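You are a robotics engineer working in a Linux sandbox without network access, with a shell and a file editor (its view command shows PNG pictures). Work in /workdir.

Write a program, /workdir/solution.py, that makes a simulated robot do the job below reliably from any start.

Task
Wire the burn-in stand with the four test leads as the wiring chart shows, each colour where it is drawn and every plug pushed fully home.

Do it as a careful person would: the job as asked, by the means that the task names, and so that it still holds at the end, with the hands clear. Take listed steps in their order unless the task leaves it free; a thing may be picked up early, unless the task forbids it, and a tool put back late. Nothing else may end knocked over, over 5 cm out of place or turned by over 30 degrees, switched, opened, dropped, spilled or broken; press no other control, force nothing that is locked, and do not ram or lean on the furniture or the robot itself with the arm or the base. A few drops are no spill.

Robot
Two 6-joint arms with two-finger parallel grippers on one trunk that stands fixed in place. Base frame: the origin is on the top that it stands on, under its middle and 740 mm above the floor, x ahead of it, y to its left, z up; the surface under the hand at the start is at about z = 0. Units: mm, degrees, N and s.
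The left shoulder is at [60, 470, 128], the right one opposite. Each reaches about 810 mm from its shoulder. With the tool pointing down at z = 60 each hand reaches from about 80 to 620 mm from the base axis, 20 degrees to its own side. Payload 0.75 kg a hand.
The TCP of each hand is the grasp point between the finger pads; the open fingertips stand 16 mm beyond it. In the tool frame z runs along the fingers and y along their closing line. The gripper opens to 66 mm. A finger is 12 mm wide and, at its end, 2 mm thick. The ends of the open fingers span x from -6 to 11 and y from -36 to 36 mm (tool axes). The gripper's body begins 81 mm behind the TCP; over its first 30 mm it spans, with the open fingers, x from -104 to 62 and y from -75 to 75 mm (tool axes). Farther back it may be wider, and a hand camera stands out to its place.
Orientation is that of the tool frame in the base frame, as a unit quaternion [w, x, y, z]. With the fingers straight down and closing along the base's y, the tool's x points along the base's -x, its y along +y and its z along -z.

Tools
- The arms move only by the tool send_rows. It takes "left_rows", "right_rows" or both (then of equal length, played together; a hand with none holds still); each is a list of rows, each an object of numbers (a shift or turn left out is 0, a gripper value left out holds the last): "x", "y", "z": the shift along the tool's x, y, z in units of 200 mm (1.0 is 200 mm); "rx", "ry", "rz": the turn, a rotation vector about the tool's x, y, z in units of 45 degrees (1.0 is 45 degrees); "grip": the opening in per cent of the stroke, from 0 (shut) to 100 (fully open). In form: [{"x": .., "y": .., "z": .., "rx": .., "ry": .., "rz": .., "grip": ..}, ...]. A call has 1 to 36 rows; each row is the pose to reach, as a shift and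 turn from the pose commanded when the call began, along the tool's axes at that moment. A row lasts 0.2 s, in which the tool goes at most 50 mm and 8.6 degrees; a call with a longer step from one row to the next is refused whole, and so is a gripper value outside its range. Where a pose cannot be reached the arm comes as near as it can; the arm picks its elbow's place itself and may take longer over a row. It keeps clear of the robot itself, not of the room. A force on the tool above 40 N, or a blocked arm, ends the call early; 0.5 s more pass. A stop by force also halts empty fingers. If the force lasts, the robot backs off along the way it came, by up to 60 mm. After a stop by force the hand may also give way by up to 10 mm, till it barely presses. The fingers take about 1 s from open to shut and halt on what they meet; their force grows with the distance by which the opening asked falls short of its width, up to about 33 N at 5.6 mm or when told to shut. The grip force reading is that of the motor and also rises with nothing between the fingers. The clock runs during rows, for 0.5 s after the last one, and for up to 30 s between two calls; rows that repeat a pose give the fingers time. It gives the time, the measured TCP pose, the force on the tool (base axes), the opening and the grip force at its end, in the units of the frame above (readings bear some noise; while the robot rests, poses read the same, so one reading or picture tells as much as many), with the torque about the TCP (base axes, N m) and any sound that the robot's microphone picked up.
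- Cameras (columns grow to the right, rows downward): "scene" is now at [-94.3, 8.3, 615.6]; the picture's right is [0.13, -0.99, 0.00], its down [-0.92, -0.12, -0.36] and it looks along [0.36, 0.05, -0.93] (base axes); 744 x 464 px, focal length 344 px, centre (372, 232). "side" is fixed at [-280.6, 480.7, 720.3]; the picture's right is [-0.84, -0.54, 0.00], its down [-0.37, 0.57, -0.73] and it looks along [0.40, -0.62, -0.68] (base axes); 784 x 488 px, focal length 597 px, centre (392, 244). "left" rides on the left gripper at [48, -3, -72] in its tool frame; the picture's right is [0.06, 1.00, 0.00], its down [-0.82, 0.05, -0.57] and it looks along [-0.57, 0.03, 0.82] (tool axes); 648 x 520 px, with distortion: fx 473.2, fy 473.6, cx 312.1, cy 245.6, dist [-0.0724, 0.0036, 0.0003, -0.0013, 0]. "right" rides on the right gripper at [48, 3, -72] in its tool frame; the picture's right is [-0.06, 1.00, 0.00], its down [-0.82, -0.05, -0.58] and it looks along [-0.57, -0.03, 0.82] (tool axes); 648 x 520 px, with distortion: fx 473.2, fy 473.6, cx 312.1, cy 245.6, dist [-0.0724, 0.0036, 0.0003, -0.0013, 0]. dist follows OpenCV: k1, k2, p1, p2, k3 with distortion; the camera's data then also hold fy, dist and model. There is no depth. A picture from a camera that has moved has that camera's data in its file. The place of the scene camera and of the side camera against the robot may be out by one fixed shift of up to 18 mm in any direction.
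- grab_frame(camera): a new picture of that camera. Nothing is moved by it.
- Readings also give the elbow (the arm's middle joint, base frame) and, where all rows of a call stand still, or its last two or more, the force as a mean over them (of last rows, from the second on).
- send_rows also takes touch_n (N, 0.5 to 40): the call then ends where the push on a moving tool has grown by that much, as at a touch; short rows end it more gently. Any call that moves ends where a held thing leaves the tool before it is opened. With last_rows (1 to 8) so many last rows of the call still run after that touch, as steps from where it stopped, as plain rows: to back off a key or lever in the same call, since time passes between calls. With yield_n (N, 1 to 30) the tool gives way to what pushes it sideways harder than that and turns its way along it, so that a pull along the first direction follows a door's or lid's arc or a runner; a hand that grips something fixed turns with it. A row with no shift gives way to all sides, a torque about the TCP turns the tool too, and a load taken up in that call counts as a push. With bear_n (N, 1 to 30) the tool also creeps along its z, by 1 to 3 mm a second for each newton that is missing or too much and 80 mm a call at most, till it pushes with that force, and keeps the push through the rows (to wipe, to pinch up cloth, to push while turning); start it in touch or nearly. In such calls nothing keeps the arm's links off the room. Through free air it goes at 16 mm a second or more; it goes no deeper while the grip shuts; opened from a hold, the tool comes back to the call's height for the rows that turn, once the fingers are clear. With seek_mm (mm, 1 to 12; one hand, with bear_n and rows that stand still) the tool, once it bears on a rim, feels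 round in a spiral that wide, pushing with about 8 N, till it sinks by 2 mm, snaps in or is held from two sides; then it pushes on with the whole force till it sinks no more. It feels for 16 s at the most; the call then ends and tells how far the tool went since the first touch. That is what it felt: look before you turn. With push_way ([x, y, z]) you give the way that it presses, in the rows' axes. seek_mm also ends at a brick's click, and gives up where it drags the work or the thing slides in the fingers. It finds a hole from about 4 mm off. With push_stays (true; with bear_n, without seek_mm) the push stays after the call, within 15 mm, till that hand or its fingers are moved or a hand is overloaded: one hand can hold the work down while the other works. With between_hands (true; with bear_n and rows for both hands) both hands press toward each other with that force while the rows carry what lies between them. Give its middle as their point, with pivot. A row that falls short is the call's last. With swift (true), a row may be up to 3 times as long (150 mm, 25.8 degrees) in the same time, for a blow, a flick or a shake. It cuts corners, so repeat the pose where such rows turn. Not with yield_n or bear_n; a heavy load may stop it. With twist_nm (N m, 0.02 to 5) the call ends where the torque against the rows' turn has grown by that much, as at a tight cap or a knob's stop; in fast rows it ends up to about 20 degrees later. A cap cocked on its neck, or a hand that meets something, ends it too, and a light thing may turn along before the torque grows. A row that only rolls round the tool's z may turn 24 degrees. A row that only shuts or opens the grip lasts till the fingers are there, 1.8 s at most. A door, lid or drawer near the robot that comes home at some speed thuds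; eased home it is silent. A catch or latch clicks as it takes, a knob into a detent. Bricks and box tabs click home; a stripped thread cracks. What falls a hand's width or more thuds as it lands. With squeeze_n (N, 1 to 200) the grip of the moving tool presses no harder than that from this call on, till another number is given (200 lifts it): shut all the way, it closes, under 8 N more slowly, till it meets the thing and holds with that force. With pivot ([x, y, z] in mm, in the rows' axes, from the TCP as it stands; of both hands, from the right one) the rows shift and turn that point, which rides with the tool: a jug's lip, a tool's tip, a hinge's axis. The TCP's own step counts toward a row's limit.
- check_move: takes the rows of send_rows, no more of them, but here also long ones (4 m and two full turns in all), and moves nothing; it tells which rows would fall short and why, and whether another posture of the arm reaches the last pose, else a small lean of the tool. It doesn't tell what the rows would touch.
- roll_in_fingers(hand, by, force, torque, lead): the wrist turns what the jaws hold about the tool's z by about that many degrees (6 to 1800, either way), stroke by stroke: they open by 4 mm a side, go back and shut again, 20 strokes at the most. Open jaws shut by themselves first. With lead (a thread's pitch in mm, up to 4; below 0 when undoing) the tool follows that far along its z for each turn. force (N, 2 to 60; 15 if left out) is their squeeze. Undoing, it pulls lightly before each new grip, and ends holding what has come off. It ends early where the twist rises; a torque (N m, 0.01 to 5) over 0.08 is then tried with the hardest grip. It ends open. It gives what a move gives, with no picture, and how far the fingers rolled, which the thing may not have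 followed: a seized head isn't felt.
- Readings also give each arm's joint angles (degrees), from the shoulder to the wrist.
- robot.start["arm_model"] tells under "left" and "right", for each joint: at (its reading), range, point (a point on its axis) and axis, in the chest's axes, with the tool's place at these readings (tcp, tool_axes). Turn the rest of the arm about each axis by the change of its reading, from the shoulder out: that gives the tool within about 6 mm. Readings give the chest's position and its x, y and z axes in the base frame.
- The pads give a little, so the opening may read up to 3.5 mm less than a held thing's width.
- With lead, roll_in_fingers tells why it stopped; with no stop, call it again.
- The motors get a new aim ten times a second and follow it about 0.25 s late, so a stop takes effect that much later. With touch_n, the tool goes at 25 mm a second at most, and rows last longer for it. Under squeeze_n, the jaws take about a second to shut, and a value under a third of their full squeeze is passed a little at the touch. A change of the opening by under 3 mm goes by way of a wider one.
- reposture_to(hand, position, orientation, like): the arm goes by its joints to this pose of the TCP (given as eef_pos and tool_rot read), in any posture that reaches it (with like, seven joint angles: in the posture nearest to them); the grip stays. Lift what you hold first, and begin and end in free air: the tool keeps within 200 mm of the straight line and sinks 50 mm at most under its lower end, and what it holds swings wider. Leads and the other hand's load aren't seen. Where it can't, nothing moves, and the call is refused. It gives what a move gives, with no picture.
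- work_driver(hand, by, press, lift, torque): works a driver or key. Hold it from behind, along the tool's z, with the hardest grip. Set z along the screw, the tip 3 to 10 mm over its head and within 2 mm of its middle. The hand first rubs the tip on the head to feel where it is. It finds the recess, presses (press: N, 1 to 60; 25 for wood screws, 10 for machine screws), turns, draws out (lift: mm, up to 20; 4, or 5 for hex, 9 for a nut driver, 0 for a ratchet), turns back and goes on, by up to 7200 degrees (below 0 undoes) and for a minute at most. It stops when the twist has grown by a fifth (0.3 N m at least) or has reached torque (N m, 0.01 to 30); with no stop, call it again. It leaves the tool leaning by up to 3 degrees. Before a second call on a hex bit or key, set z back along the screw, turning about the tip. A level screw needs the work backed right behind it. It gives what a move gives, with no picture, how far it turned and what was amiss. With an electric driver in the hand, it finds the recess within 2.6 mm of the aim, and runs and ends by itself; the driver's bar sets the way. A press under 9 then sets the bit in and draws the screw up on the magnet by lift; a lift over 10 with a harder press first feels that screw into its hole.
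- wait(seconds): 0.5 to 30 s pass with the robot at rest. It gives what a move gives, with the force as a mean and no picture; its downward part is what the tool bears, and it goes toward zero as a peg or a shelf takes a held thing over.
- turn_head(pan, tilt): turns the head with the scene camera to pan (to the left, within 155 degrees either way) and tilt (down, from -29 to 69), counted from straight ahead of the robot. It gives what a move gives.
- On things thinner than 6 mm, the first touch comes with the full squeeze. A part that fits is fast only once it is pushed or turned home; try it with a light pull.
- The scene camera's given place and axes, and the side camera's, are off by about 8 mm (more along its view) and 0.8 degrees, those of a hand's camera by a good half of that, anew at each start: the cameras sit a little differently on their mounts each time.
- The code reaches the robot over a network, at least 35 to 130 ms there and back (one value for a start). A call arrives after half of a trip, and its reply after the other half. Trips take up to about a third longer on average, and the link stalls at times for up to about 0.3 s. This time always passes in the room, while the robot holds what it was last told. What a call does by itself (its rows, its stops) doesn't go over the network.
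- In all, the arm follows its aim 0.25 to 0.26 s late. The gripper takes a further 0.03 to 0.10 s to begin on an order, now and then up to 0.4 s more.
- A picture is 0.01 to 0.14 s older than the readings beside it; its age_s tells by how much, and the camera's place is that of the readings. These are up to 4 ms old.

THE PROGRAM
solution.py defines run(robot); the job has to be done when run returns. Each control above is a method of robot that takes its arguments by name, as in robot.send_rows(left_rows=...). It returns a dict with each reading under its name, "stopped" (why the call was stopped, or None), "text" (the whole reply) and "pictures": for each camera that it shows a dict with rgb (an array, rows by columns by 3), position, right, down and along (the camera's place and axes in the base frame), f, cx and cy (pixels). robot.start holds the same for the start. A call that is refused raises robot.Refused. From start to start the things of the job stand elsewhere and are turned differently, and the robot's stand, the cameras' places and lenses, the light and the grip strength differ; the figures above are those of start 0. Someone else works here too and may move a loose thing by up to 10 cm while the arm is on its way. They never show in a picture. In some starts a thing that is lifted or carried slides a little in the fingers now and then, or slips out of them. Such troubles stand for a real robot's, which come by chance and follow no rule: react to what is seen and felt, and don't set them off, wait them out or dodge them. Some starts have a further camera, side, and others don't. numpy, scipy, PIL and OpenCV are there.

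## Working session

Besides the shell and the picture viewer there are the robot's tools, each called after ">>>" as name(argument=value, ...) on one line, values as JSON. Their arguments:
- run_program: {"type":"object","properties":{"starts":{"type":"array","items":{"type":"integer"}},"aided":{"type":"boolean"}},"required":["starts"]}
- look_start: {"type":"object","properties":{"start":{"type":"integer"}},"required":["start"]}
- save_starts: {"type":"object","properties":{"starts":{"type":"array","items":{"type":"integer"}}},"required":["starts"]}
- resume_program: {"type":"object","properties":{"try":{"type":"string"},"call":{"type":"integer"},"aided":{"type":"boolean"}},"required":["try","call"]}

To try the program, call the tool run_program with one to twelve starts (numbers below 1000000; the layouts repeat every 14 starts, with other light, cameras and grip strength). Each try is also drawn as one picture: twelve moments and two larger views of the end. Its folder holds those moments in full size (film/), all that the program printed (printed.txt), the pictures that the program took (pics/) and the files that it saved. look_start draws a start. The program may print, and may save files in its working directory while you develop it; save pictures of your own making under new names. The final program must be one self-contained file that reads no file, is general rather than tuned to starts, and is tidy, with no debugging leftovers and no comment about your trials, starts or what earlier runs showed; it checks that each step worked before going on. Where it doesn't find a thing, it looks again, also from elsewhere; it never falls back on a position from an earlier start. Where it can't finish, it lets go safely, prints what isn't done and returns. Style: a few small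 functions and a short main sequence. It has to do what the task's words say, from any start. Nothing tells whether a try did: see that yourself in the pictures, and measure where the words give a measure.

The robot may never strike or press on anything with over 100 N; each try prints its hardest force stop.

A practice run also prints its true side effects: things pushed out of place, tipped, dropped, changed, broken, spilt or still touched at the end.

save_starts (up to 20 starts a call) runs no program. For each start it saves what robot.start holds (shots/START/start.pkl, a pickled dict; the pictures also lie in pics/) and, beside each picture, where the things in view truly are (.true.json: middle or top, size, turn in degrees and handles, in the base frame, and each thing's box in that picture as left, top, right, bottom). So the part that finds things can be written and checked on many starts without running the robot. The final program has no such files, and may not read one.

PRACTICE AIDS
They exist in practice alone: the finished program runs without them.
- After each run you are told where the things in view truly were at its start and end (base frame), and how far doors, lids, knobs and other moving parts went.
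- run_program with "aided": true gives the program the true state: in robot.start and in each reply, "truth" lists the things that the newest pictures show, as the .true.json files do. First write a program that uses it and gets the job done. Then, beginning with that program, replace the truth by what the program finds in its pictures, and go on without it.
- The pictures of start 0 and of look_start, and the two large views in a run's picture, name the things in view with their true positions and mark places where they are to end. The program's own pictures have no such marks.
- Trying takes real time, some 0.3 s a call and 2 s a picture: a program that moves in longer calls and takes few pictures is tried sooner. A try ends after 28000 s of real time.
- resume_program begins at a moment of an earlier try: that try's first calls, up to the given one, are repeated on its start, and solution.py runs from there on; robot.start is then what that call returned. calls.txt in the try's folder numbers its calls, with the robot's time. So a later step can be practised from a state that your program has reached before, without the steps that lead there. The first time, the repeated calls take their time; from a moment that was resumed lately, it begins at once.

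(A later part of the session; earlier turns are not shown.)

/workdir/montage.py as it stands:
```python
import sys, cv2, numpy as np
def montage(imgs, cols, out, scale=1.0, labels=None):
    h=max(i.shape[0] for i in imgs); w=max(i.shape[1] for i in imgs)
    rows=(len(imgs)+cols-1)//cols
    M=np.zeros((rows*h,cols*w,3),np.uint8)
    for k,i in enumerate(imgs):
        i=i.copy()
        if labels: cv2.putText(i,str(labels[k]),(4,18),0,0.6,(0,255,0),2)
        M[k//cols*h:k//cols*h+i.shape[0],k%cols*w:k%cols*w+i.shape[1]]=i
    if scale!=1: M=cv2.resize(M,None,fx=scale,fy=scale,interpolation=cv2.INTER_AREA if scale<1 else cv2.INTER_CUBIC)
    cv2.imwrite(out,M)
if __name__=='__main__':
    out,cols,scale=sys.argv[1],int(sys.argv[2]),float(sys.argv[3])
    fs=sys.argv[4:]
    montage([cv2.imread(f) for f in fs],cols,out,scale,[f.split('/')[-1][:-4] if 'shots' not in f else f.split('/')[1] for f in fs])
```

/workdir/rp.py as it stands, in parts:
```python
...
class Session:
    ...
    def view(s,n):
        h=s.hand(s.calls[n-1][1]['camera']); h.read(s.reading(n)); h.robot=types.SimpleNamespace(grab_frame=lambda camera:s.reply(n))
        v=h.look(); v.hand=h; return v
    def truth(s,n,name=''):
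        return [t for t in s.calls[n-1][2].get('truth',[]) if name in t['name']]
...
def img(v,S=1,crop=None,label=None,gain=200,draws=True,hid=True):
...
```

>>> run_program(starts=[0,5,6,7], aided=true)

```text
start 0: the program ran to its end; ended at 966 s after 820 calls; force stops 1, the hardest at 40 N; side effects: none; picture: runs/019_start0/film.png
truly, at the start (base frame, mm): black test lead middle [-8.0, 187.0, 3.0]; black plug middle [118.0, 217.0, 7.0], turned -92.0 degrees; black plug middle [116.0, 147.0, 7.0], turned -92.0 degrees; red test lead middle [109.0, -100.0, 3.0]; red plug middle [190.0, 2.0, 7.0], turned -54.0 degrees; red plug middle [232.0, -55.0, 7.0], turned -54.0 degrees; blue test lead middle [70.0, -202.0, 3.0]; blue plug middle [188.0, -141.0, 7.0], turned -77.0 degrees; blue plug middle [196.0, -208.0, 7.0], turned -81.0 degrees; yellow test lead middle [99.0, -275.0, 4.0]; yellow plug middle [223.0, -260.0, 7.0], turned -98.0 degrees; yellow plug middle [221.0, -328.0, 7.0], turned -102.0 degrees; wiring chart middle [531.0, -139.0, 133.0], turned -93.0 degrees
truly, at the end (base frame, mm): black test lead middle [133.0, 98.0, 11.0]; black plug middle [279.0, 150.0, 38.0], turned -91.0 degrees; black plug middle [215.0, -21.0, 7.0], turned -116.0 degrees; red test lead middle [161.0, 112.0, 18.0]; red plug middle [279.0, 200.0, 38.0], turned -90.0 degrees; red plug middle [279.0, 25.0, 38.0], turned -90.0 degrees; blue test lead middle [161.0, -211.0, 16.0]; blue plug middle [279.0, -125.0, 38.0], turned -90.0 degrees; blue plug middle [279.0, -300.0, 38.0], turned -90.0 degrees; yellow test lead middle [177.0, -215.0, 19.0]; yellow plug middle [279.0, -78.0, 38.0], turned -90.0 degrees; yellow plug middle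 [279.0, -350.0, 38.0], turned -90.0 degrees
Not done: no black plug is home in coloured socket 4 from the left

start 5: the program ran to its end; ended at 1085 s after 1005 calls; force stops 0; side effects: none; picture: runs/019_start5/film.png
truly, at the start (base frame, mm): black test lead middle [35.0, 249.0, 3.0]; black plug middle [156.0, 200.0, 7.0], turned -128.0 degrees; black plug middle [113.0, 144.0, 7.0], turned -128.0 degrees; red test lead middle [52.0, 72.0, 3.0]; red plug middle [173.0, 24.0, 7.0], turned -127.0 degrees; red plug middle [131.0, -31.0, 7.0], turned -127.0 degrees; blue test lead middle [44.0, -216.0, 4.0]; blue plug middle [161.0, -160.0, 7.0], turned -80.0 degrees; blue plug middle [174.0, -229.0, 7.0], turned -81.0 degrees; yellow test lead middle [-9.0, -272.0, 3.0]; yellow plug middle [120.0, -286.0, 7.0], turned -110.0 degrees; yellow plug middle [94.0, -351.0, 7.0], turned -112.0 degrees; wiring chart middle [528.0, -126.0, 133.0], turned -88.0 degrees
truly, at the end (base frame, mm): black test lead middle [122.0, 11.0, 12.0]; black plug middle [279.0, -22.0, 38.0], turned -91.0 degrees; black plug middle [121.0, 126.0, 7.0], turned -8.0 degrees; red test lead middle [156.0, -3.0, 11.0]; red plug middle [259.0, 38.0, 7.0], turned -93.0 degrees; red plug middle [279.0, 25.0, 38.0], turned -90.0 degrees; blue test lead middle [167.0, -221.0, 16.0]; blue plug middle [279.0, -125.0, 38.0], turned -90.0 degrees; blue plug middle [279.0, -300.0, 38.0], turned -90.0 degrees; yellow test lead middle [177.0, -213.0, 20.0]; yellow plug middle [279.0, -78.0, 38.0], turned -89.0 degrees; yellow plug middle [279.0, -350.0, 38.0], turned -90.0 degrees
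Not done: no red plug is home in coloured socket 1 from the left
Not done: no black plug is home in coloured socket 2 from the left

start 6: the program ran to its end; ended at 905 s after 858 calls; force stops 0; side effects: none; picture: runs/019_start6/film.png
truly, at the start (base frame, mm): black test lead middle [76.0, 275.0, 3.0]; black plug middle [202.0, 310.0, 7.0], turned -90.0 degrees; black plug middle [202.0, 240.0, 7.0], turned -90.0 degrees; red test lead middle [69.0, 85.0, 3.0]; red plug middle [198.0, 102.0, 7.0], turned -98.0 degrees; red plug middle [189.0, 33.0, 7.0], turned -98.0 degrees; blue test lead middle [108.0, -106.0, 3.0]; blue plug middle [202.0, -17.0, 7.0], turned -62.0 degrees; blue plug middle [235.0, -79.0, 7.0], turned -62.0 degrees; yellow test lead middle [19.0, -278.0, 3.0]; yellow plug middle [132.0, -214.0, 7.0], turned -76.0 degrees; yellow plug middle [149.0, -282.0, 7.0], turned -76.0 degrees; wiring chart middle [528.0, 78.0, 133.0], turned -91.0 degrees
truly, at the end (base frame, mm): black test lead middle [180.0, 204.0, 31.0]; black plug middle [279.0, 250.0, 38.0], turned -90.0 degrees; black plug middle [279.0, 78.0, 38.0], turned -90.0 degrees; red test lead middle [160.0, 211.0, 19.0]; red plug middle [278.0, 300.0, 38.0], turned -90.0 degrees; red plug middle [279.0, 125.0, 38.0], turned -91.0 degrees; blue test lead middle [161.0, -113.0, 16.0]; blue plug middle [278.0, -25.0, 38.0], turned -90.0 degrees; blue plug middle [279.0, -200.0, 38.0], turned -90.0 degrees; yellow test lead middle [177.0, -114.0, 21.0]; yellow plug middle [279.0, 22.0, 38.0], turned -90.0 degrees; yellow plug middle [279.0, -250.0, 38.0], turned -90.0 degrees

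start 7: the program ran to its end; ended at 811 s after 642 calls; force stops 0; side effects: none; picture: runs/019_start7/film.png
truly, at the start (base frame, mm): black test lead middle [-27.0, 133.0, 2.0]; black plug middle [68.0, 222.0, 7.0], turned -62.0 degrees; black plug middle [101.0, 160.0, 7.0], turned -62.0 degrees; red test lead middle [108.0, -82.0, 3.0]; red plug middle [204.0, 7.0, 7.0], turned -63.0 degrees; red plug middle [235.0, -56.0, 7.0], turned -63.0 degrees; blue test lead middle [19.0, -92.0, 4.0]; blue plug middle [145.0, -59.0, 7.0], turned -90.0 degrees; blue plug middle [144.0, -127.0, 7.0], turned -96.0 degrees; yellow test lead middle [58.0, -214.0, 3.0]; yellow plug middle [187.0, -227.0, 7.0], turned -111.0 degrees; yellow plug middle [162.0, -292.0, 7.0], turned -111.0 degrees; wiring chart middle [542.0, -64.0, 133.0], turned -90.0 degrees
truly, at the end (base frame, mm): black test lead middle [161.0, 69.0, 19.0]; black plug middle [279.0, 150.0, 38.0], turned -90.0 degrees; black plug middle [279.0, -22.0, 38.0], turned -90.0 degrees; red test lead middle [162.0, 104.0, 19.0]; red plug middle [279.0, 200.0, 38.0], turned -90.0 degrees; red plug middle [278.0, 25.0, 38.0], turned -90.0 degrees; blue test lead middle [161.0, -214.0, 17.0]; blue plug middle [279.0, -125.0, 38.0], turned -89.0 degrees; blue plug middle [279.0, -300.0, 38.0], turned -90.0 degrees; yellow test lead middle [177.0, -215.0, 19.0]; yellow plug middle [279.0, -78.0, 38.0], turned -89.0 degrees; yellow plug middle [279.0, -350.0, 38.0], turned -90.0 degrees
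```

```bash
cd /workdir; grep -E "===|TROUBLE|seated|REFUSED|tow|put down|grip |plugs" runs/019_start0/log.txt | cut -c1-260
```

```text
  77 plugs {red: ([189.9 0.5 1.5 42.0] [237.4 -52.1 1.1 41.3]), yel: (), blu: (), bla: ([127.1 214.5 -0.4 3.3] [115.0 142.5 3.3 3.4])}
  88 plugs {red: ([233.3 -60.7 -6.2 38.8] [194.9 -9.7 -1.8 38.6]), yel: ([224.3 -264.8 -5.7 -5.8] [223.6 -335.6 -2.6 -9.7]), blu: ([194.2 -212.8 -6.7 12.1] [191.7 -149.7 -7.2 15.7]), bla: ([127.1 214.5 -0.4 3.3] [115.0 142.5 3.3 3.4])}
  93 === job right yellow [303.5 -362.7 41.0] [223.6 -335.6 -2.6 -9.7] 
 102 grip (0 18 0) [215.5 -335.1 3.1 -9.9] (0.00 0.00 0.00 0.00 0.00)
 141 seated [-0.7 -0.0 -0.1] 0.99 [0.9 0.0 1.0] 1.00 0.69
 151 === job right blue [299.3 -133.4 47.1] [191.7 -149.7 -7.2 15.7] 
 159 grip (0 18 0) [187.7 -152.5 -0.5 15.3] (0.00 0.00 0.00 0.00 0.03)
 196 seated [0.2 -0.2 -0.1] 0.99 [-0.1 0.8 -0.0] 1.00 0.64
 202 === job right blue [301.3 -311.2 40.9] [198.4 -221.4 1.9 11.4] 
 211 grip (-6 18 0) [197.2 -219.6 0.5 -2.0] (0.07 0.03 0.10 0.00 0.00)
 244 seated [-5.1 0.2 -0.1] 1.00 [0.3 0.0 0.4] 1.00 0.70
 260 seated [0.2 -0.0 -0.1] 0.96 [0.1 0.1 0.4] 1.00 0.70
 269 === job left red [284.4 192.8 31.5] [194.9 -9.7 -1.8 38.6] 
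 278 grip (0 18 0) [185.9 -5.5 1.3 42.1] (0.00 0.00 0.00 0.00 0.00)
 313 seated [-0.4 0.3 0.0] 1.00 [0.9 -0.4 0.9] 1.00 0.70
 321 === job right red [286.1 16.5 39.3] [234.0 -58.6 1.0 41.5] 
 330 grip (0 26 0) [234.2 -59.5 1.5 -39.5] (0.00 0.00 0.00 0.00 0.00)
 362 seated [-3.9 -0.3 -0.0] 0.98 [-0.2 -0.3 -0.2] 1.00 0.62
 378 seated [0.4 -0.2 0.0] 1.00 [-0.5 -0.7 0.0] 0.98 0.64
 384 === job right yellow [294.3 -85.7 45.6] [223.8 -270.3 2.8 2.3] 
 393 grip (0 18 0) [220.3 -269.4 2.4 2.4] (0.00 0.00 0.00 0.00 0.05)
 431 seated [0.7 -0.1 -0.1] 0.99 [-0.4 0.1 0.5] 1.00 0.69
 441 === job left black [290.5 -30.2 41.3] [115.0 142.5 3.3 3.4] 
 450 grip (-42 18 0) [112.9 143.2 5.1 2.9] (0.12 0.21 0.03 0.00 0.00)
 462 TROUBLE the plug cannot be put in as it is held
 463 put down [162.7 -20.0 19.7]
 482 plugs {bla: ([133.2 210.0 -1.2 58.1] [214.5 -17.1 4.5 -2.2])}
 488 === job left black [277.9 141.9 29.0] [133.2 210.0 -1.2 58.1] 
 497 grip (0 18 0) [122.5 208.8 2.9 58.7] (0.00 0.00 0.00 0.00 0.00)
 530 seated [0.1 0.5 -0.0] 0.88 [1.0 -0.7 0.9] 1.00 0.70
 537 === job right black [288.3 -26.4 39.3] [214.5 -17.1 4.5 -2.2] 
 545 TROUBLE the plug is not where it was seen
 557 plugs {bla: ([289.9 -325.7 5.1 91.8] [218.6 -27.6 3.8 -23.4])}
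 563 === job right black [298.2 -29.0 39.5] [218.6 -27.6 3.8 -23.4] 
 571 TROUBLE the plug is not where it was seen
 583 plugs {bla: ([288.7 -325.6 6.0 89.4] [218.7 -27.5 4.1 -23.4])}
 589 === job right black [298.0 -28.9 39.0] [218.7 -27.5 4.1 -23.4] 
 597 TROUBLE the plug is not where it was seen
 609 plugs {bla: ([218.9 -27.7 3.4 -23.4])}
 615 === job right black [297.8 -29.0 39.3] [218.9 -27.7 3.4 -23.4] 
 623 TROUBLE the plug is not where it was seen
 635 plugs {bla: ([218.9 -27.6 2.9 -23.4])}
 641 === job right black [297.8 -29.2 39.4] [218.9 -27.6 2.9 -23.4] 
 649 TROUBLE the plug is not where it was seen
 661 plugs {bla: ([218.5 -27.4 4.3 -23.4])}
 667 === job right black [297.8 -29.0 38.9] [218.5 -27.4 4.3 -23.4] 
 675 TROUBLE the plug is not where it was seen
 687 plugs {bla: ([219.0 -27.6 3.1 -23.4])}
 705 plugs {bla: ([213.9 -22.1 4.5 -20.2])}
 722 plugs {bla: ([212.6 -28.4 2.8 -23.8])}
 736 plugs {bla: ([218.4 -12.5 3.8 -20.3])}
 750 plugs {bla: ([217.0 -26.0 4.1 -23.4])}
 761 plugs {bla: ([215.4 -15.6 3.6 -20.2])}
 772 plugs {bla: ([218.7 -27.4 3.6 -23.2])}
 779 seated [-0.6 0.1 0.0] 0.99 [1.0 0.1 0.7] 1.00 0.70
 785 seated [0.2 0.5 -0.0] 0.88 [1.1 -0.4 0.7] 1.00 0.70
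 793 seated [0.3 -0.1 0.0] 0.96 [-0.4 -0.2 -0.0] 1.00 0.67
 799 seated [0.5 -0.1 -0.1] 0.99 [-0.0 0.2 0.2] 1.00 0.69
 805 seated [-0.0 -0.0 -0.1] 0.99 [-0.1 1.1 0.4] 1.00 0.64
 811 seated [0.4 0.1 -0.0] 0.98 [-0.2 0.2 0.6] 1.00 0.70
 817 seated [-0.6 0.1 -0.1] 0.99 [0.9 0.1 0.7] 1.00 0.70
```

```bash
cd /workdir && grep -E "===|TROUBLE|seated|REFUSED|tow|put down|grip |plugs" runs/019_start5/log.txt | cut -c1-260
```

```text
  77 plugs {red: ([138.3 -27.2 -4.9 -36.9] [180.8 30.2 -3.2 -36.1]), yel: (), blu: (), bla: ([120.8 151.2 -1.0 -37.4] [163.4 207.4 1.2 -36.8])}
  88 plugs {red: ([119.3 -13.5 4.1 -36.2] [162.3 45.4 3.0 -36.9]), yel: ([84.7 -329.5 -1.3 -21.6] [109.9 -262.9 1.4 -19.7]), blu: ([150.3 -141.6 3.2 10.2] [163.0 -212.1 -3.4 8.6]), bla: ([120.8 151.2 -1.0 -37.4] [163.4 207.4 1.2 -36.8])}
  97 === job right blue [301.0 -129.1 41.5] [150.3 -141.6 3.2 10.2] 
 106 grip (0 18 0) [150.3 -142.3 1.6 9.9] (0.00 0.00 0.00 0.00 0.00)
 142 seated [0.2 -0.2 0.0] 0.98 [-0.5 -0.1 -0.9] 1.00 0.55
 148 === job right blue [281.3 -293.1 29.1] [163.1 -212.6 -3.7 8.6] 
 157 grip (0 18 0) [165.2 -211.4 -0.0 18.0] (0.00 0.00 0.00 0.00 0.00)
 190 seated [0.2 0.0 -0.0] 0.96 [-0.6 0.3 0.4] 1.00 0.70
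 212 === job right yellow [284.5 -344.8 25.3] [84.7 -329.5 -1.3 -21.6] 
 226 grip (0 26 -15) [86.4 -328.2 -1.2 -34.9] (0.00 0.00 0.03 0.00 0.00)
 243 TROUBLE the fingers have not closed on this lead alone
 258 plugs {red: ([119.2 -13.6 5.2 -36.2] [162.3 45.4 3.0 -36.9]), yel: ([86.1 -329.0 0.6 -34.7] [150.9 -314.6 0.5 -65.6]), bla: ([120.8 151.2 -1.0 -37.4] [163.4 207.4 1.2 -36.8])}
 275 === job right yellow [299.4 -81.2 43.2] [150.9 -314.6 0.5 -65.6] 
 284 grip (0 18 0) [152.0 -314.2 -0.9 -65.5] (0.00 0.00 0.00 0.00 0.00)
 318 seated [0.5 -0.3 0.0] 1.00 [-0.4 -0.1 -0.4] 0.95 0.59
 334 === job right yellow [286.2 -344.9 35.6] [85.9 -328.8 -4.4 -35.2] 
 344 grip (5 26 0) [90.6 -327.2 1.6 -65.2] (0.00 0.00 0.00 0.00 0.00)
 361 TROUBLE the fingers have not closed on this lead alone
 376 plugs {red: ([119.3 -13.7 4.7 -36.4] [162.3 45.1 3.6 -37.0]), yel: ([89.7 -328.2 1.5 -65.5]), bla: ([120.8 151.2 -1.0 -37.4] [163.4 207.4 1.2 -36.8])}
 383 === job left red [298.4 21.6 43.6] [119.3 -13.7 4.7 -36.4] 
 392 grip (0 18 0) [138.1 -27.5 -5.9 -36.3] (0.00 0.00 0.00 0.00 0.00)
 436 seated [-7.2 0.7 -0.0] 0.96 [-0.2 -0.2 0.1] 1.00 0.66
 451 seated [0.2 0.4 0.0] 1.00 [-0.3 -0.4 0.2] 1.00 0.62
 458 === job left black [300.0 -25.4 42.1] [120.8 151.2 -1.0 -37.4] 
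 467 grip (0 18 0) [163.5 207.7 -0.1 -36.4] (0.00 0.00 0.00 0.00 0.00)
 508 seated [-5.9 0.4 0.0] 0.94 [-0.6 0.1 0.6] 1.00 0.70
 524 seated [0.4 0.4 0.0] 0.95 [-0.6 0.1 0.9] 1.00 0.70
 531 === job left red [302.7 197.7 40.7] [181.5 30.9 -7.0 -35.1] 
 539 TROUBLE the plug is not where it was seen
 551 plugs {red: (), yel: ([89.7 -328.2 1.5 -65.5]), bla: ([131.7 126.6 -1.4 82.8])}
 557 === job left black [299.6 148.0 41.2] [131.7 126.6 -1.4 82.8] 
 565 TROUBLE the plug is not where it was seen
 577 plugs {red: (), yel: ([89.7 -328.2 1.5 -65.5]), bla: ([131.4 126.8 -2.2 82.7])}
 583 === job left black [296.0 146.9 40.7] [131.4 126.8 -2.2 82.7] 
 591 TROUBLE the plug is not where it was seen
 603 plugs {red: (), yel: ([89.7 -328.2 1.5 -65.5]), bla: ([131.3 126.8 -2.7 82.9])}
 609 === job right yellow [285.8 -344.3 35.3] [89.7 -328.2 1.5 -65.5] 
 618 grip (-42 18 0) [90.3 -327.3 -0.4 -65.1] (0.00 0.00 0.00 0.00 0.00)
 630 TROUBLE the plug cannot be put in as it is held
 631 put down [169.7 -250.0 20.6]
 650 plugs {red: (), yel: ([221.0 -226.3 -1.4 -2.5] [288.1 -47.9 7.9 179.8]), bla: ([131.3 126.8 -2.7 82.9])}
 656 === job left black [295.8 146.5 41.0] [131.3 126.8 -2.7 82.9] 
 664 TROUBLE the plug is not where it was seen
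 676 plugs {red: (), yel: ([221.0 -226.3 -1.4 -2.5] [288.1 -47.9 7.9 179.8]), bla: ([131.2 126.9 -2.1 82.9])}
 682 === job left black [295.7 146.6 40.9] [131.2 126.9 -2.1 82.9] 
 690 TROUBLE the plug is not where it was seen
 702 plugs {red: (), yel: ([221.0 -226.3 -1.4 -2.5] [288.1 -47.9 7.9 179.8]), bla: ([131.3 126.7 -2.2 82.9])}
 707 === job right yellow [285.4 -344.2 35.6] [221.0 -226.3 -1.4 -2.5] 
 716 grip (0 18 0) [219.2 -231.9 1.2 -2.7] (0.00 0.00 0.00 0.00 0.11)
 747 seated [-0.3 0.1 -0.0] 0.99 [-0.3 -0.0 0.5] 1.00 0.66
 754 === job left black [296.1 146.7 40.7] [131.3 126.7 -2.2 82.9] 
 762 TROUBLE the plug is not where it was seen
 774 plugs {red: (), bla: ([131.3 127.0 -1.8 82.9])}
 780 === job left black [295.7 146.6 41.0] [131.3 127.0 -1.8 82.9] 
 788 TROUBLE the plug is not where it was seen
 800 plugs {red: (), bla: ([131.5 126.5 -1.9 82.9])}
 806 === job left black [295.9 146.7 40.8] [131.5 126.5 -1.9 82.9] 
 814 TROUBLE the plug is not where it was seen
 826 plugs {red: (), bla: ([131.4 126.9 -1.5 82.8])}
 844 plugs {red: ([265.4 41.2 -3.7 -3.5]), bla: ([129.4 127.7 -4.2 82.2])}
 861 plugs {red: ([265.4 41.2 -3.7 -3.5]), bla: ([129.4 127.7 -4.2 82.2])}
 866 === job left red [297.0 197.1 40.0] [265.4 41.2 -3.7 -3.5] 
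 874 TROUBLE the plug is not where it was seen
 886 plugs {red: (), bla: ([131.3 126.9 -2.4 82.9])}
 901 plugs {red: ([268.3 40.4 -0.6 -4.0]), bla: ([130.8 125.8 -0.2 82.5])}
 915 plugs {red: ([254.0 60.7 -2.1 0.5]), bla: ([130.8 125.8 -0.2 82.5])}
 920 === job left red [296.8 196.9 40.4] [254.0 60.7 -2.1 0.5] 
 928 TROUBLE the plug is not where it was seen
 940 plugs {red: (), bla: ([131.3 126.8 -2.0 83.0])}
 952 plugs {red: (), bla: ([131.5 126.8 -1.7 82.8])}
 963 plugs {red: (), bla: ([131.5 126.8 -1.7 82.8])}
 970 seated [0.1 0.2 0.0] 1.00 [-0.6 -0.3 0.2] 1.00 0.64
 976 seated [0.4 0.4 0.0] 0.95 [-0.8 -0.2 0.6] 1.00 0.67
 984 seated [0.2 -0.2 0.0] 1.00 [0.0 -0.2 -0.6] 1.00 0.61
 990 seated [0.0 0.2 0.0] 1.00 [-0.5 -0.3 -0.7] 1.00 0.55
 996 seated [0.2 0.2 -0.1] 0.94 [-0.6 0.2 0.4] 1.00 0.67
1002 seated [-0.2 0.1 -0.1] 0.99 [-0.3 0.0 0.2] 1.00 0.69
```

View /workdir/runs/019_start0/film.png

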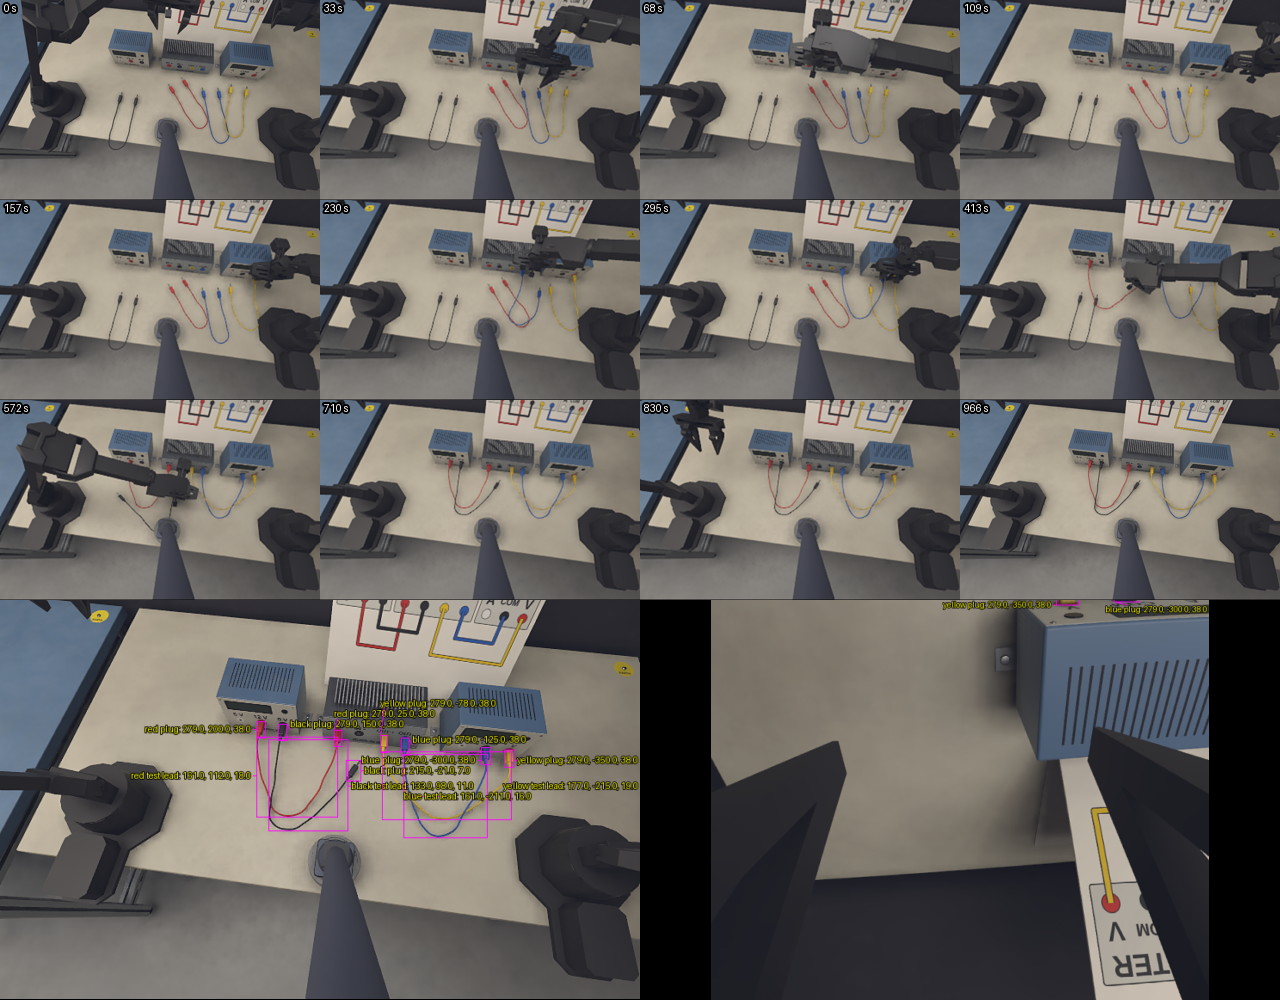

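```bash
cd /workdir && cat rp.py; cat > t20.py <<'E'
from rp import *
ims=[]
for run,ns in (('019_start0',[545,450,330,211]),('019_start5',[539,565,226,344,874,467,392,157])):
    s=Session(run); 
    for n in ns:
        ims.append(img(s.view(n),1,None,f'{run[-6:]} {n}'))
montage(ims,4,'v/a.png',0.6)
E
python3 t20.py
```

```text
"""offline helpers: load a run's calls, rebuild Views with current main.py, draw overlays"""
import pickle, glob, cv2, numpy as np, types, sys, os
from montage import montage
np.set_printoptions(precision=1,suppress=True,linewidth=170)
def load(src='/workdir/main.py'):
    m=types.ModuleType('m'); s=open(src).read()
    if '======== dev harness' not in s: s+=open('/workdir/devtail.py').read()
    exec(compile(s,src,'exec'),m.__dict__); return m
m=load()
class Done(BaseException): pass
class Session:
    def __init__(s,run):
        s.dir=f'/workdir/runs/{run}'; s.start,s.calls=pickle.load(open(s.dir+'/calls.pkl','rb'))
        fs=sorted(f for f in glob.glob(s.dir+'/pics/*.png') if not os.path.basename(f).startswith('000_'))
        fs.sort(key=lambda f:int(os.path.basename(f).split('_')[0]))
        idx=[i for i,c in enumerate(s.calls) if c[0]=='grab_frame']
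        s.files=dict(zip([i+1 for i in idx],fs)); s.hands={}
    def reply(s,n):
        name,kw,r=s.calls[n-1]; r=dict(r)
        if name=='grab_frame':
            c=kw['camera']; r['pictures']={c:dict(r['pictures'][c],rgb=cv2.imread(s.files[n])[:,:,::-1].copy())}
        return r
    def reading(s,n):
        for name,kw,r in s.calls[:n][::-1]:
            if 'left_eef_pos' in r: return r
        return s.start
    def hand(s,name):
        if name not in s.hands:
            bot=types.SimpleNamespace(start=s.start); h=m.Hand(bot,name); s.hands[name]=h
            ns=[n for n in s.files if s.calls[n-1][1]['camera']==name][:4]
            vs=[s.view(n) for n in ns]; v=vs[0]
            v.rgb,v.camera,v.hidden=np.max([q.rgb for q in vs],axis=0),h.mount,0*v.hidden
            h.true_mount=m.fit_outline(v,m.open_fingers_outline,m.Pose(),(5,5,5,.3,.3,.3),(45,25,10,5,3,2,2)).inverse()@h.mount
        return s.hands[name]
    def view(s,n):
        h=s.hand(s.calls[n-1][1]['camera']); h.read(s.reading(n)); h.robot=types.SimpleNamespace(grab_frame=lambda camera:s.reply(n))
        v=h.look(); v.hand=h; return v
    def truth(s,n,name=''):
        return [t for t in s.calls[n-1][2].get('truth',[]) if name in t['name']]
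    def replay(s,upto=10**9,mod=None):
        """re-run code on recorded replies; returns {n: view with .draws}"""
        mod=mod or load(s.dir+'/solution.py'); views={}; st={'n':0}
        class Bot:
            start=s.start; replay=True
            class Refused(Exception): pass
            def __getattr__(b,name):
                def call(**kw):
                    st['n']+=1
                    if st['n']>min(upto,len(s.calls)) or s.calls[st['n']-1][0]!=name: raise Done()
                    r=s.reply(st['n'])
                    if 'refused' in r: raise Bot.Refused(r['refused'])
                    return r
                return call
        def seen(v,h): v.draws=[]; v.tool=h.tool; views[st['n']]=v
        def draw(v,outline,pose):
            if hasattr(v,'draws'): v.draws.append((v.project(outline(v.camera.place,pose)[0]),pose))
        mod.SEEN,mod.DRAW=seen,draw
        try: mod.run(Bot())
        except Done: pass
        s.views=views; s.lines=mod._LINES; return views
def img(v,S=1,crop=None,label=None,gain=200,draws=True,hid=True):
    im=np.clip(np.clip(v.rgb[:,:,::-1],0,None)**0.85*gain,0,255).astype(np.uint8).copy()
    if S!=1: im=cv2.resize(im,None,fx=S,fy=S,interpolation=cv2.INTER_CUBIC)
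    if hid:
        cs,_=cv2.findContours(v.hidden,cv2.RETR_LIST,cv2.CHAIN_APPROX_NONE)
        cv2.drawContours(im,[((c+.5)*S).astype(np.int32) for c in cs],-1,(0,120,200),1)
    if draws:
        for px,pose in getattr(v,'draws',[]):
            for q in px:
                if np.all(np.isfinite(q)) and abs(q).max()<3000: cv2.circle(im,tuple(np.round((q+.5)*S-.5).astype(int)),1 if S>1.5 else 0,(0,255,0) if pose.agree>.6 else (255,0,255),-1)
    im=im[::-1,::-1]
    if crop: im=im[int(crop[1]*S):int(crop[3]*S),int(crop[0]*S):int(crop[2]*S)]
    im=im.copy()
    if label is not None: cv2.putText(im,str(label),(3,16),0,.55,(0,255,255),2)
    return im
if __name__=='__main__':
    # rp.py run cols scale crop|- n1 n2 ...
    S=Session(sys.argv[1]); ns=[int(a) for a in sys.argv[5:]]; V=S.replay(max(ns))
    crop=None if sys.argv[4]=='-' else [int(a) for a in sys.argv[4].split(',')]; sc=float(sys.argv[3])
    montage([img(V[n],max(sc,1),crop,n) for n in ns],int(sys.argv[2]),'/workdir/v/a.png',min(sc,1))Traceback (most recent call last):
  File "/workdir/t20.py", line 6, in <module>
    ims.append(img(s.view(n),1,None,f'{run[-6:]} {n}'))
                   ~~~~~~^^^
  File "/workdir/rp.py", line 36, in view
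    h=s.hand(s.calls[n-1][1]['camera']); h.read(s.reading(n)); h.robot=types.SimpleNamespace(grab_frame=lambda camera:s.reply(n))
             ~~~~~~~~~~~~~~~^^^^^^^^^^
KeyError: 'camera'
```

```bash
cd /workdir && cat > t20.py <<'E'
from rp import *
ims=[]
def last(s,n): return max(k for k in s.files if k<=n)
for run,ns in (('019_start0',[545,450,330,211]),('019_start5',[539,565,226,344,874,467,392,157])):
    s=Session(run); 
    for n in ns:
        n=last(s,n)
        ims.append(img(s.view(n),1,None,f'{run[-6:]} {n}'))
montage(ims,4,'v/a.png',0.6)
E
python3 t20.py && echo ok
```

```text
ok
```

View /workdir/v/a.png

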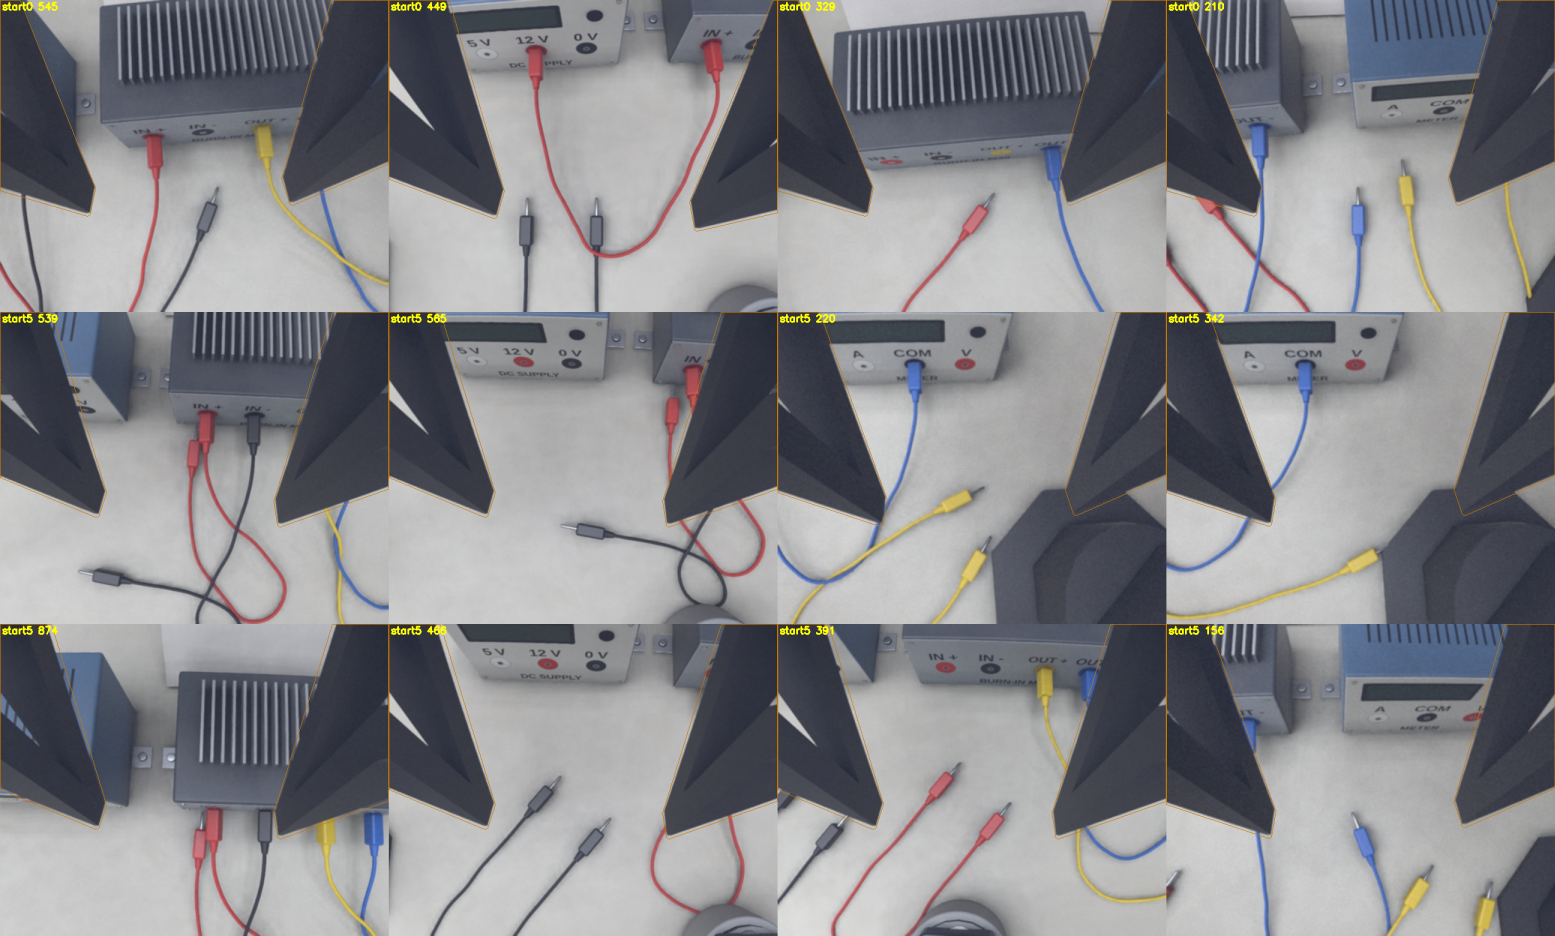

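```bash
cd /workdir && cat > t21.py <<'E'
# collect look-down / close-in views with truth
from rp import *
import pickle,sys
s=Session('019_start0')
n=545
print([ (t['name'],t.get('centre'),t.get('box'),list(t)) for t in s.truth(n)][:3])
E
python3 t21.py; ls runs | tail -20; sed -n '/ 226 /,/ 258 /p' runs/019_start5/log.txt | cut -c1-200; sed -n '/ 344 /,/ 376 /p' runs/019_start5/log.txt | cut -c1-200
```

```text
[('black test lead', [133.0, 98.0, 11.0], None, ['name', 'centre', 'corners', 'top_z']), ('black plug', [279.0, 150.0, 38.0], None, ['name', 'centre', 'size', 'yaw', 'tilt', 'foot_top_z']), ('black plug', [215.0, -21.0, 7.0], None, ['name', 'centre', 'size', 'yaw', 'tilt', 'foot_top_z'])]
010_start8
010_start9
011_start0
012_start0
013_start0
013_start1
013_start6
014_start0
014_start6
015_start6
016_start0
016_start5
016_start6
016_start7
017_start5
018_start5
019_start0
019_start5
019_start6
019_start7
 226 grip (0 26 -15) [86.4 -328.2 -1.2 -34.9] (0.00 0.00 0.03 0.00 0.00)
 229 plug 60 [79.5 -352.5 0.3] [0.8 2.0 -35.0] 1.00 1.00
 234 plug 25 [80.1 -352.1 1.9] [0.2 2.3 -35.2] 0.99 1.00
 240 down [-3.1 7.1 20.1]
 241 down [-3.1 7.0 20.1]
 243 shut [-7.0 3.6 19.8] 0.00
 243 TROUBLE the fingers have not closed on this lead alone
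 258 plugs {red: ([119.2 -13.6 5.2 -36.2] [162.3 45.4 3.0 -36.9]), yel: ([86.1 -329.0 0.6 -34.7] [150.9 -314.6 0.5 -65.6]), bla: ([120.8 151.2 -1.0 -37.4] [163.4 207.4 1.2 -36.8])}
 344 grip (5 26 0) [90.6 -327.2 1.6 -65.2] (0.00 0.00 0.00 0.00 0.00)
 347 plug 60 [82.3 -353.8 -0.2] [-4.3 1.3 -65.8] 0.92 1.00
 352 plug 25 [83.5 -350.9 3.3] [0.7 0.4 -65.8] 0.91 1.00
 358 down [-4.0 9.2 20.2]
 359 down [-3.9 9.1 20.2]
 361 shut [-10.2 0.3 20.2] 0.00
 361 TROUBLE the fingers have not closed on this lead alone
 376 plugs {red: ([119.3 -13.7 4.7 -36.4] [162.3 45.1 3.6 -37.0]), yel: ([89.7 -328.2 1.5 -65.5]), bla: ([120.8 151.2 -1.0 -37.4] [163.4 207.4 1.2 -36.8])}
```

```bash
cd /workdir && for s in 6 7; do grep -E "===|TROUBLE|seated|REFUSED|tow|put down|grip |plugs" runs/019_start$s/log.txt | cut -c1-200 | grep -v "^ [0-9]* seated \[-\?0\.[0-6]"; done; grep -n "force" runs/019_start0/log.txt | head
```

```text
  74 plugs {red: ([204.4 101.9 -4.0 -7.5] [192.8 32.2 -6.6 -6.7]), yel: (), blu: ([208.1 -21.3 -5.8 28.6] [241.9 -83.5 -3.5 27.5]), bla: ([207.3 243.8 1.6 0.3] [206.6 314.0 2.3 0.5])}
  85 plugs {red: ([192.5 34.7 -1.2 -7.5] [204.4 101.9 -4.0 -7.5]), yel: ([134.0 -210.1 -16.2 -164.5] [151.5 -285.0 -0.5 13.8]), blu: ([243.5 -78.6 -7.1 27.7] [207.0 -19.5 -3.4 26.9]), bla: ([207.3 243
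  90 === job left black [296.1 70.8 38.7] [207.3 243.8 1.6 0.3] 
  99 grip (0 18 0) [205.4 242.8 -1.0 0.8] (0.00 0.00 0.00 0.00 0.00)
 140 === job left black [298.3 243.7 37.8] [204.3 313.6 -0.4 1.4] 
 149 grip (0 18 0) [207.2 311.2 0.1 37.5] (0.00 0.00 0.00 0.00 0.00)
 190 === job left red [299.3 295.1 36.1] [204.4 101.9 -4.0 -7.5] 
 199 grip (5 18 0) [201.3 102.1 -4.7 -7.2] (0.11 0.19 0.04 0.15 0.14)
 230 seated [-0.9 0.3 0.0] 0.86 [0.0 0.0 0.0] 1.00 1.00
 237 === job left red [295.3 117.7 38.7] [192.5 31.1 -6.0 -8.1] 
 246 grip (0 18 0) [194.0 35.5 -5.3 -49.4] (0.00 0.00 0.00 0.00 0.00)
 280 seated [0.7 0.4 -0.1] 0.99 [-0.8 -0.1 0.7] 1.00 0.67
 304 === job right blue [297.4 -33.0 39.2] [207.0 -22.5 -8.7 28.3] 
 313 grip (-42 18 0) [204.5 -18.2 -2.9 27.3] (0.10 0.06 0.11 0.00 0.00)
 325 TROUBLE the plug cannot be put in as it is held
 326 put down [163.5 -20.0 20.3]
 345 plugs {yel: ([133.9 -209.4 -17.5 -164.4] [151.6 -284.7 0.2 13.7]), blu: ([242.2 -78.3 -5.2 21.1] [217.2 -20.9 -4.9 1.5])}
 382 === job right yellow [296.3 -250.5 36.6] [151.6 -284.7 0.2 13.7] stuck
 388 grip (-42 0 0) [151.1 -284.9 -1.7 13.7] (0.12 0.11 0.11 0.00 0.00)
 398 TROUBLE the fingers have not closed on this lead alone
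 413 plugs {yel: ([134.3 -211.9 -10.3 -165.1] [151.7 -285.0 -0.9 15.0]), blu: ([242.4 -78.2 -5.1 21.2] [217.7 -20.7 -6.7 1.8])}
 436 === job right blue [292.5 -24.0 39.7] [217.7 -20.7 -6.7 1.8] 
 445 grip (5 18 0) [213.6 -19.6 -3.5 1.4] (0.00 0.00 0.00 0.00 0.00)
 481 seated [-5.0 -0.6 0.0] 0.65 [0.1 -0.0 -0.4] 1.00 0.64
 518 === job right blue [295.5 -199.4 38.0] [236.6 -81.3 -0.4 19.3] 
 527 grip (-6 18 0) [237.0 -79.9 -4.1 17.8] (0.07 0.03 0.08 0.00 0.00)
 591 === job right yellow [296.3 -250.5 36.6] [151.7 -285.0 -0.9 15.0] stuck
 597 grip (-42 0 0) [151.2 -285.1 -1.2 14.8] (0.12 0.10 0.11 0.00 0.01)
 607 TROUBLE the fingers have not closed on this lead alone
 622 plugs {yel: ([134.8 -214.5 -1.6 17.3] [151.8 -284.9 -0.4 15.1])}
 628 === job right yellow [295.5 14.5 40.5] [134.8 -214.5 -1.6 17.3] 
 637 grip (-42 18 0) [134.2 -216.3 -0.6 13.5] (0.11 0.11 0.10 0.00 0.00)
 649 TROUBLE the plug cannot be put in as it is held
 650 put down [166.4 20.0 21.2]
 669 plugs {yel: ([155.6 -274.3 -2.9 -64.7] [215.6 20.7 -3.6 17.5])}
 676 === job left yellow [292.1 22.9 40.4] [215.6 20.7 -3.6 17.5] 
 685 grip (5 18 0) [212.3 17.3 -5.7 19.5] (0.00 0.00 0.00 0.00 0.00)
 723 === job right yellow [296.3 -250.5 36.6] [155.6 -274.3 -2.9 -64.7] 
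 732 grip (-42 18 0) [154.6 -273.6 -2.0 -69.1] (0.00 0.00 0.00 0.00 0.00)
 742 TROUBLE the fingers have not closed on this lead alone
 757 plugs {yel: ([155.5 -272.8 -4.2 -68.4])}
 762 === job right yellow [293.0 -249.3 38.9] [155.5 -272.8 -4.2 -68.4] 
 771 grip (0 18 0) [154.2 -273.5 -1.4 -68.6] (0.00 0.00 0.00 0.00 0.00)
 811 seated [-1.0 0.2 -0.1] 1.00 [0.2 -0.1 -0.0] 1.00 0.66
  71 plugs {red: ([202.5 14.6 -2.2 28.7] [235.8 -48.3 -4.1 28.3]), yel: (), blu: ([143.4 -53.0 -2.5 0.8]), bla: ([63.4 220.5 0.1 -149.1] [94.7 163.7 3.1 30.0])}
  82 plugs {red: ([253.9 -66.6 -7.9 24.9] [216.1 -2.3 -4.8 23.7]), yel: ([172.2 -305.0 -1.2 -23.7] [202.2 -238.7 -6.1 -20.4]), blu: ([154.7 -133.2 -5.9 -9.1] [149.0 -64.4 -0.2 -4.0]), bla: ([63.4 220.
  87 === job right yellow [299.3 -346.1 39.8] [172.2 -305.0 -1.2 -23.7] 
  96 grip (0 18 0) [170.3 -304.4 -4.0 -23.8] (0.00 0.00 0.00 0.00 0.00)
 135 === job right red [291.3 32.5 34.7] [253.9 -66.6 -7.9 24.9] 
 144 grip (0 26 0) [241.3 -63.2 -6.4 23.2] (0.00 0.00 0.00 0.00 0.00)
 185 === job right blue [300.1 -294.5 43.8] [154.7 -133.2 -5.9 -9.1] 
 194 grip (0 18 0) [150.9 -136.9 -6.2 4.2] (0.00 0.00 0.00 0.00 0.00)
 233 === job right blue [299.2 -118.7 32.7] [149.0 -64.4 -0.2 -4.0] 
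 242 grip (-42 18 0) [155.0 -72.3 -2.7 50.9] (0.29 0.29 0.24 0.09 0.10)
 254 TROUBLE the plug cannot be put in as it is held
 255 put down [163.1 -120.0 19.1]
 275 plugs {red: ([231.4 34.8 -6.6 38.7]), yel: ([205.7 -240.7 -10.3 11.7]), blu: ([228.4 -137.2 -8.4 17.8]), bla: ([63.4 220.5 0.1 -149.1] [94.7 163.7 3.1 30.0])}
 280 === job right yellow [295.5 -70.5 34.9] [205.7 -240.7 -10.3 11.7] 
 289 grip (0 18 0) [198.1 -238.9 -5.2 10.7] (0.00 0.00 0.00 0.00 0.00)
 329 === job left black [294.4 -14.7 33.4] [94.7 163.7 3.1 30.0] 
 338 grip (0 18 0) [95.0 164.3 4.0 29.7] (0.00 0.00 0.00 0.00 0.00)
 378 === job left black [287.3 159.3 33.1] [60.1 226.0 5.4 29.5] 
 387 grip (0 18 0) [68.3 222.8 5.8 79.2] (0.00 0.00 0.00 0.00 0.00)
 393 TROUBLE the plug is no longer where it was
 406 plugs {red: ([214.4 52.6 -4.1 43.8]), blu: ([228.4 -137.2 -8.4 17.8]), bla: ([69.9 219.7 2.3 79.3])}
 411 === job left black [294.2 156.8 36.1] [69.9 219.7 2.3 79.3] 
 420 grip (5 18 0) [68.2 222.5 4.8 79.8] (0.00 0.00 0.00 0.00 0.00)
 455 seated [-2.8 0.4 -0.0] 0.98 [-0.1 0.1 0.2] 1.00 0.72
 475 === job left red [291.3 209.6 31.7] [214.4 52.6 -4.1 43.8] 
 484 grip (0 18 -15) [212.3 47.7 -0.6 43.6] (0.00 0.00 0.00 0.00 0.10)
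 530 === job right blue [293.0 -116.9 45.7] [228.4 -137.2 -8.4 17.8] 
 539 grip (5 18 0) [222.2 -136.4 -6.5 29.3] (0.00 0.00 0.00 0.05 0.12)
 572 seated [-2.9 -0.2 0.0] 0.97 [0.4 -0.2 0.3] 1.00 0.69
33: 133   . {bear_n: 14} [279.8 -354.5 48.8] F [0.0 -0.6 6.0] 11.90 () stopped in row 10 (right hand): the force on the tool passed its limit at 40 N (the readings are from after the stop); the commanded pose is now the measured one
```

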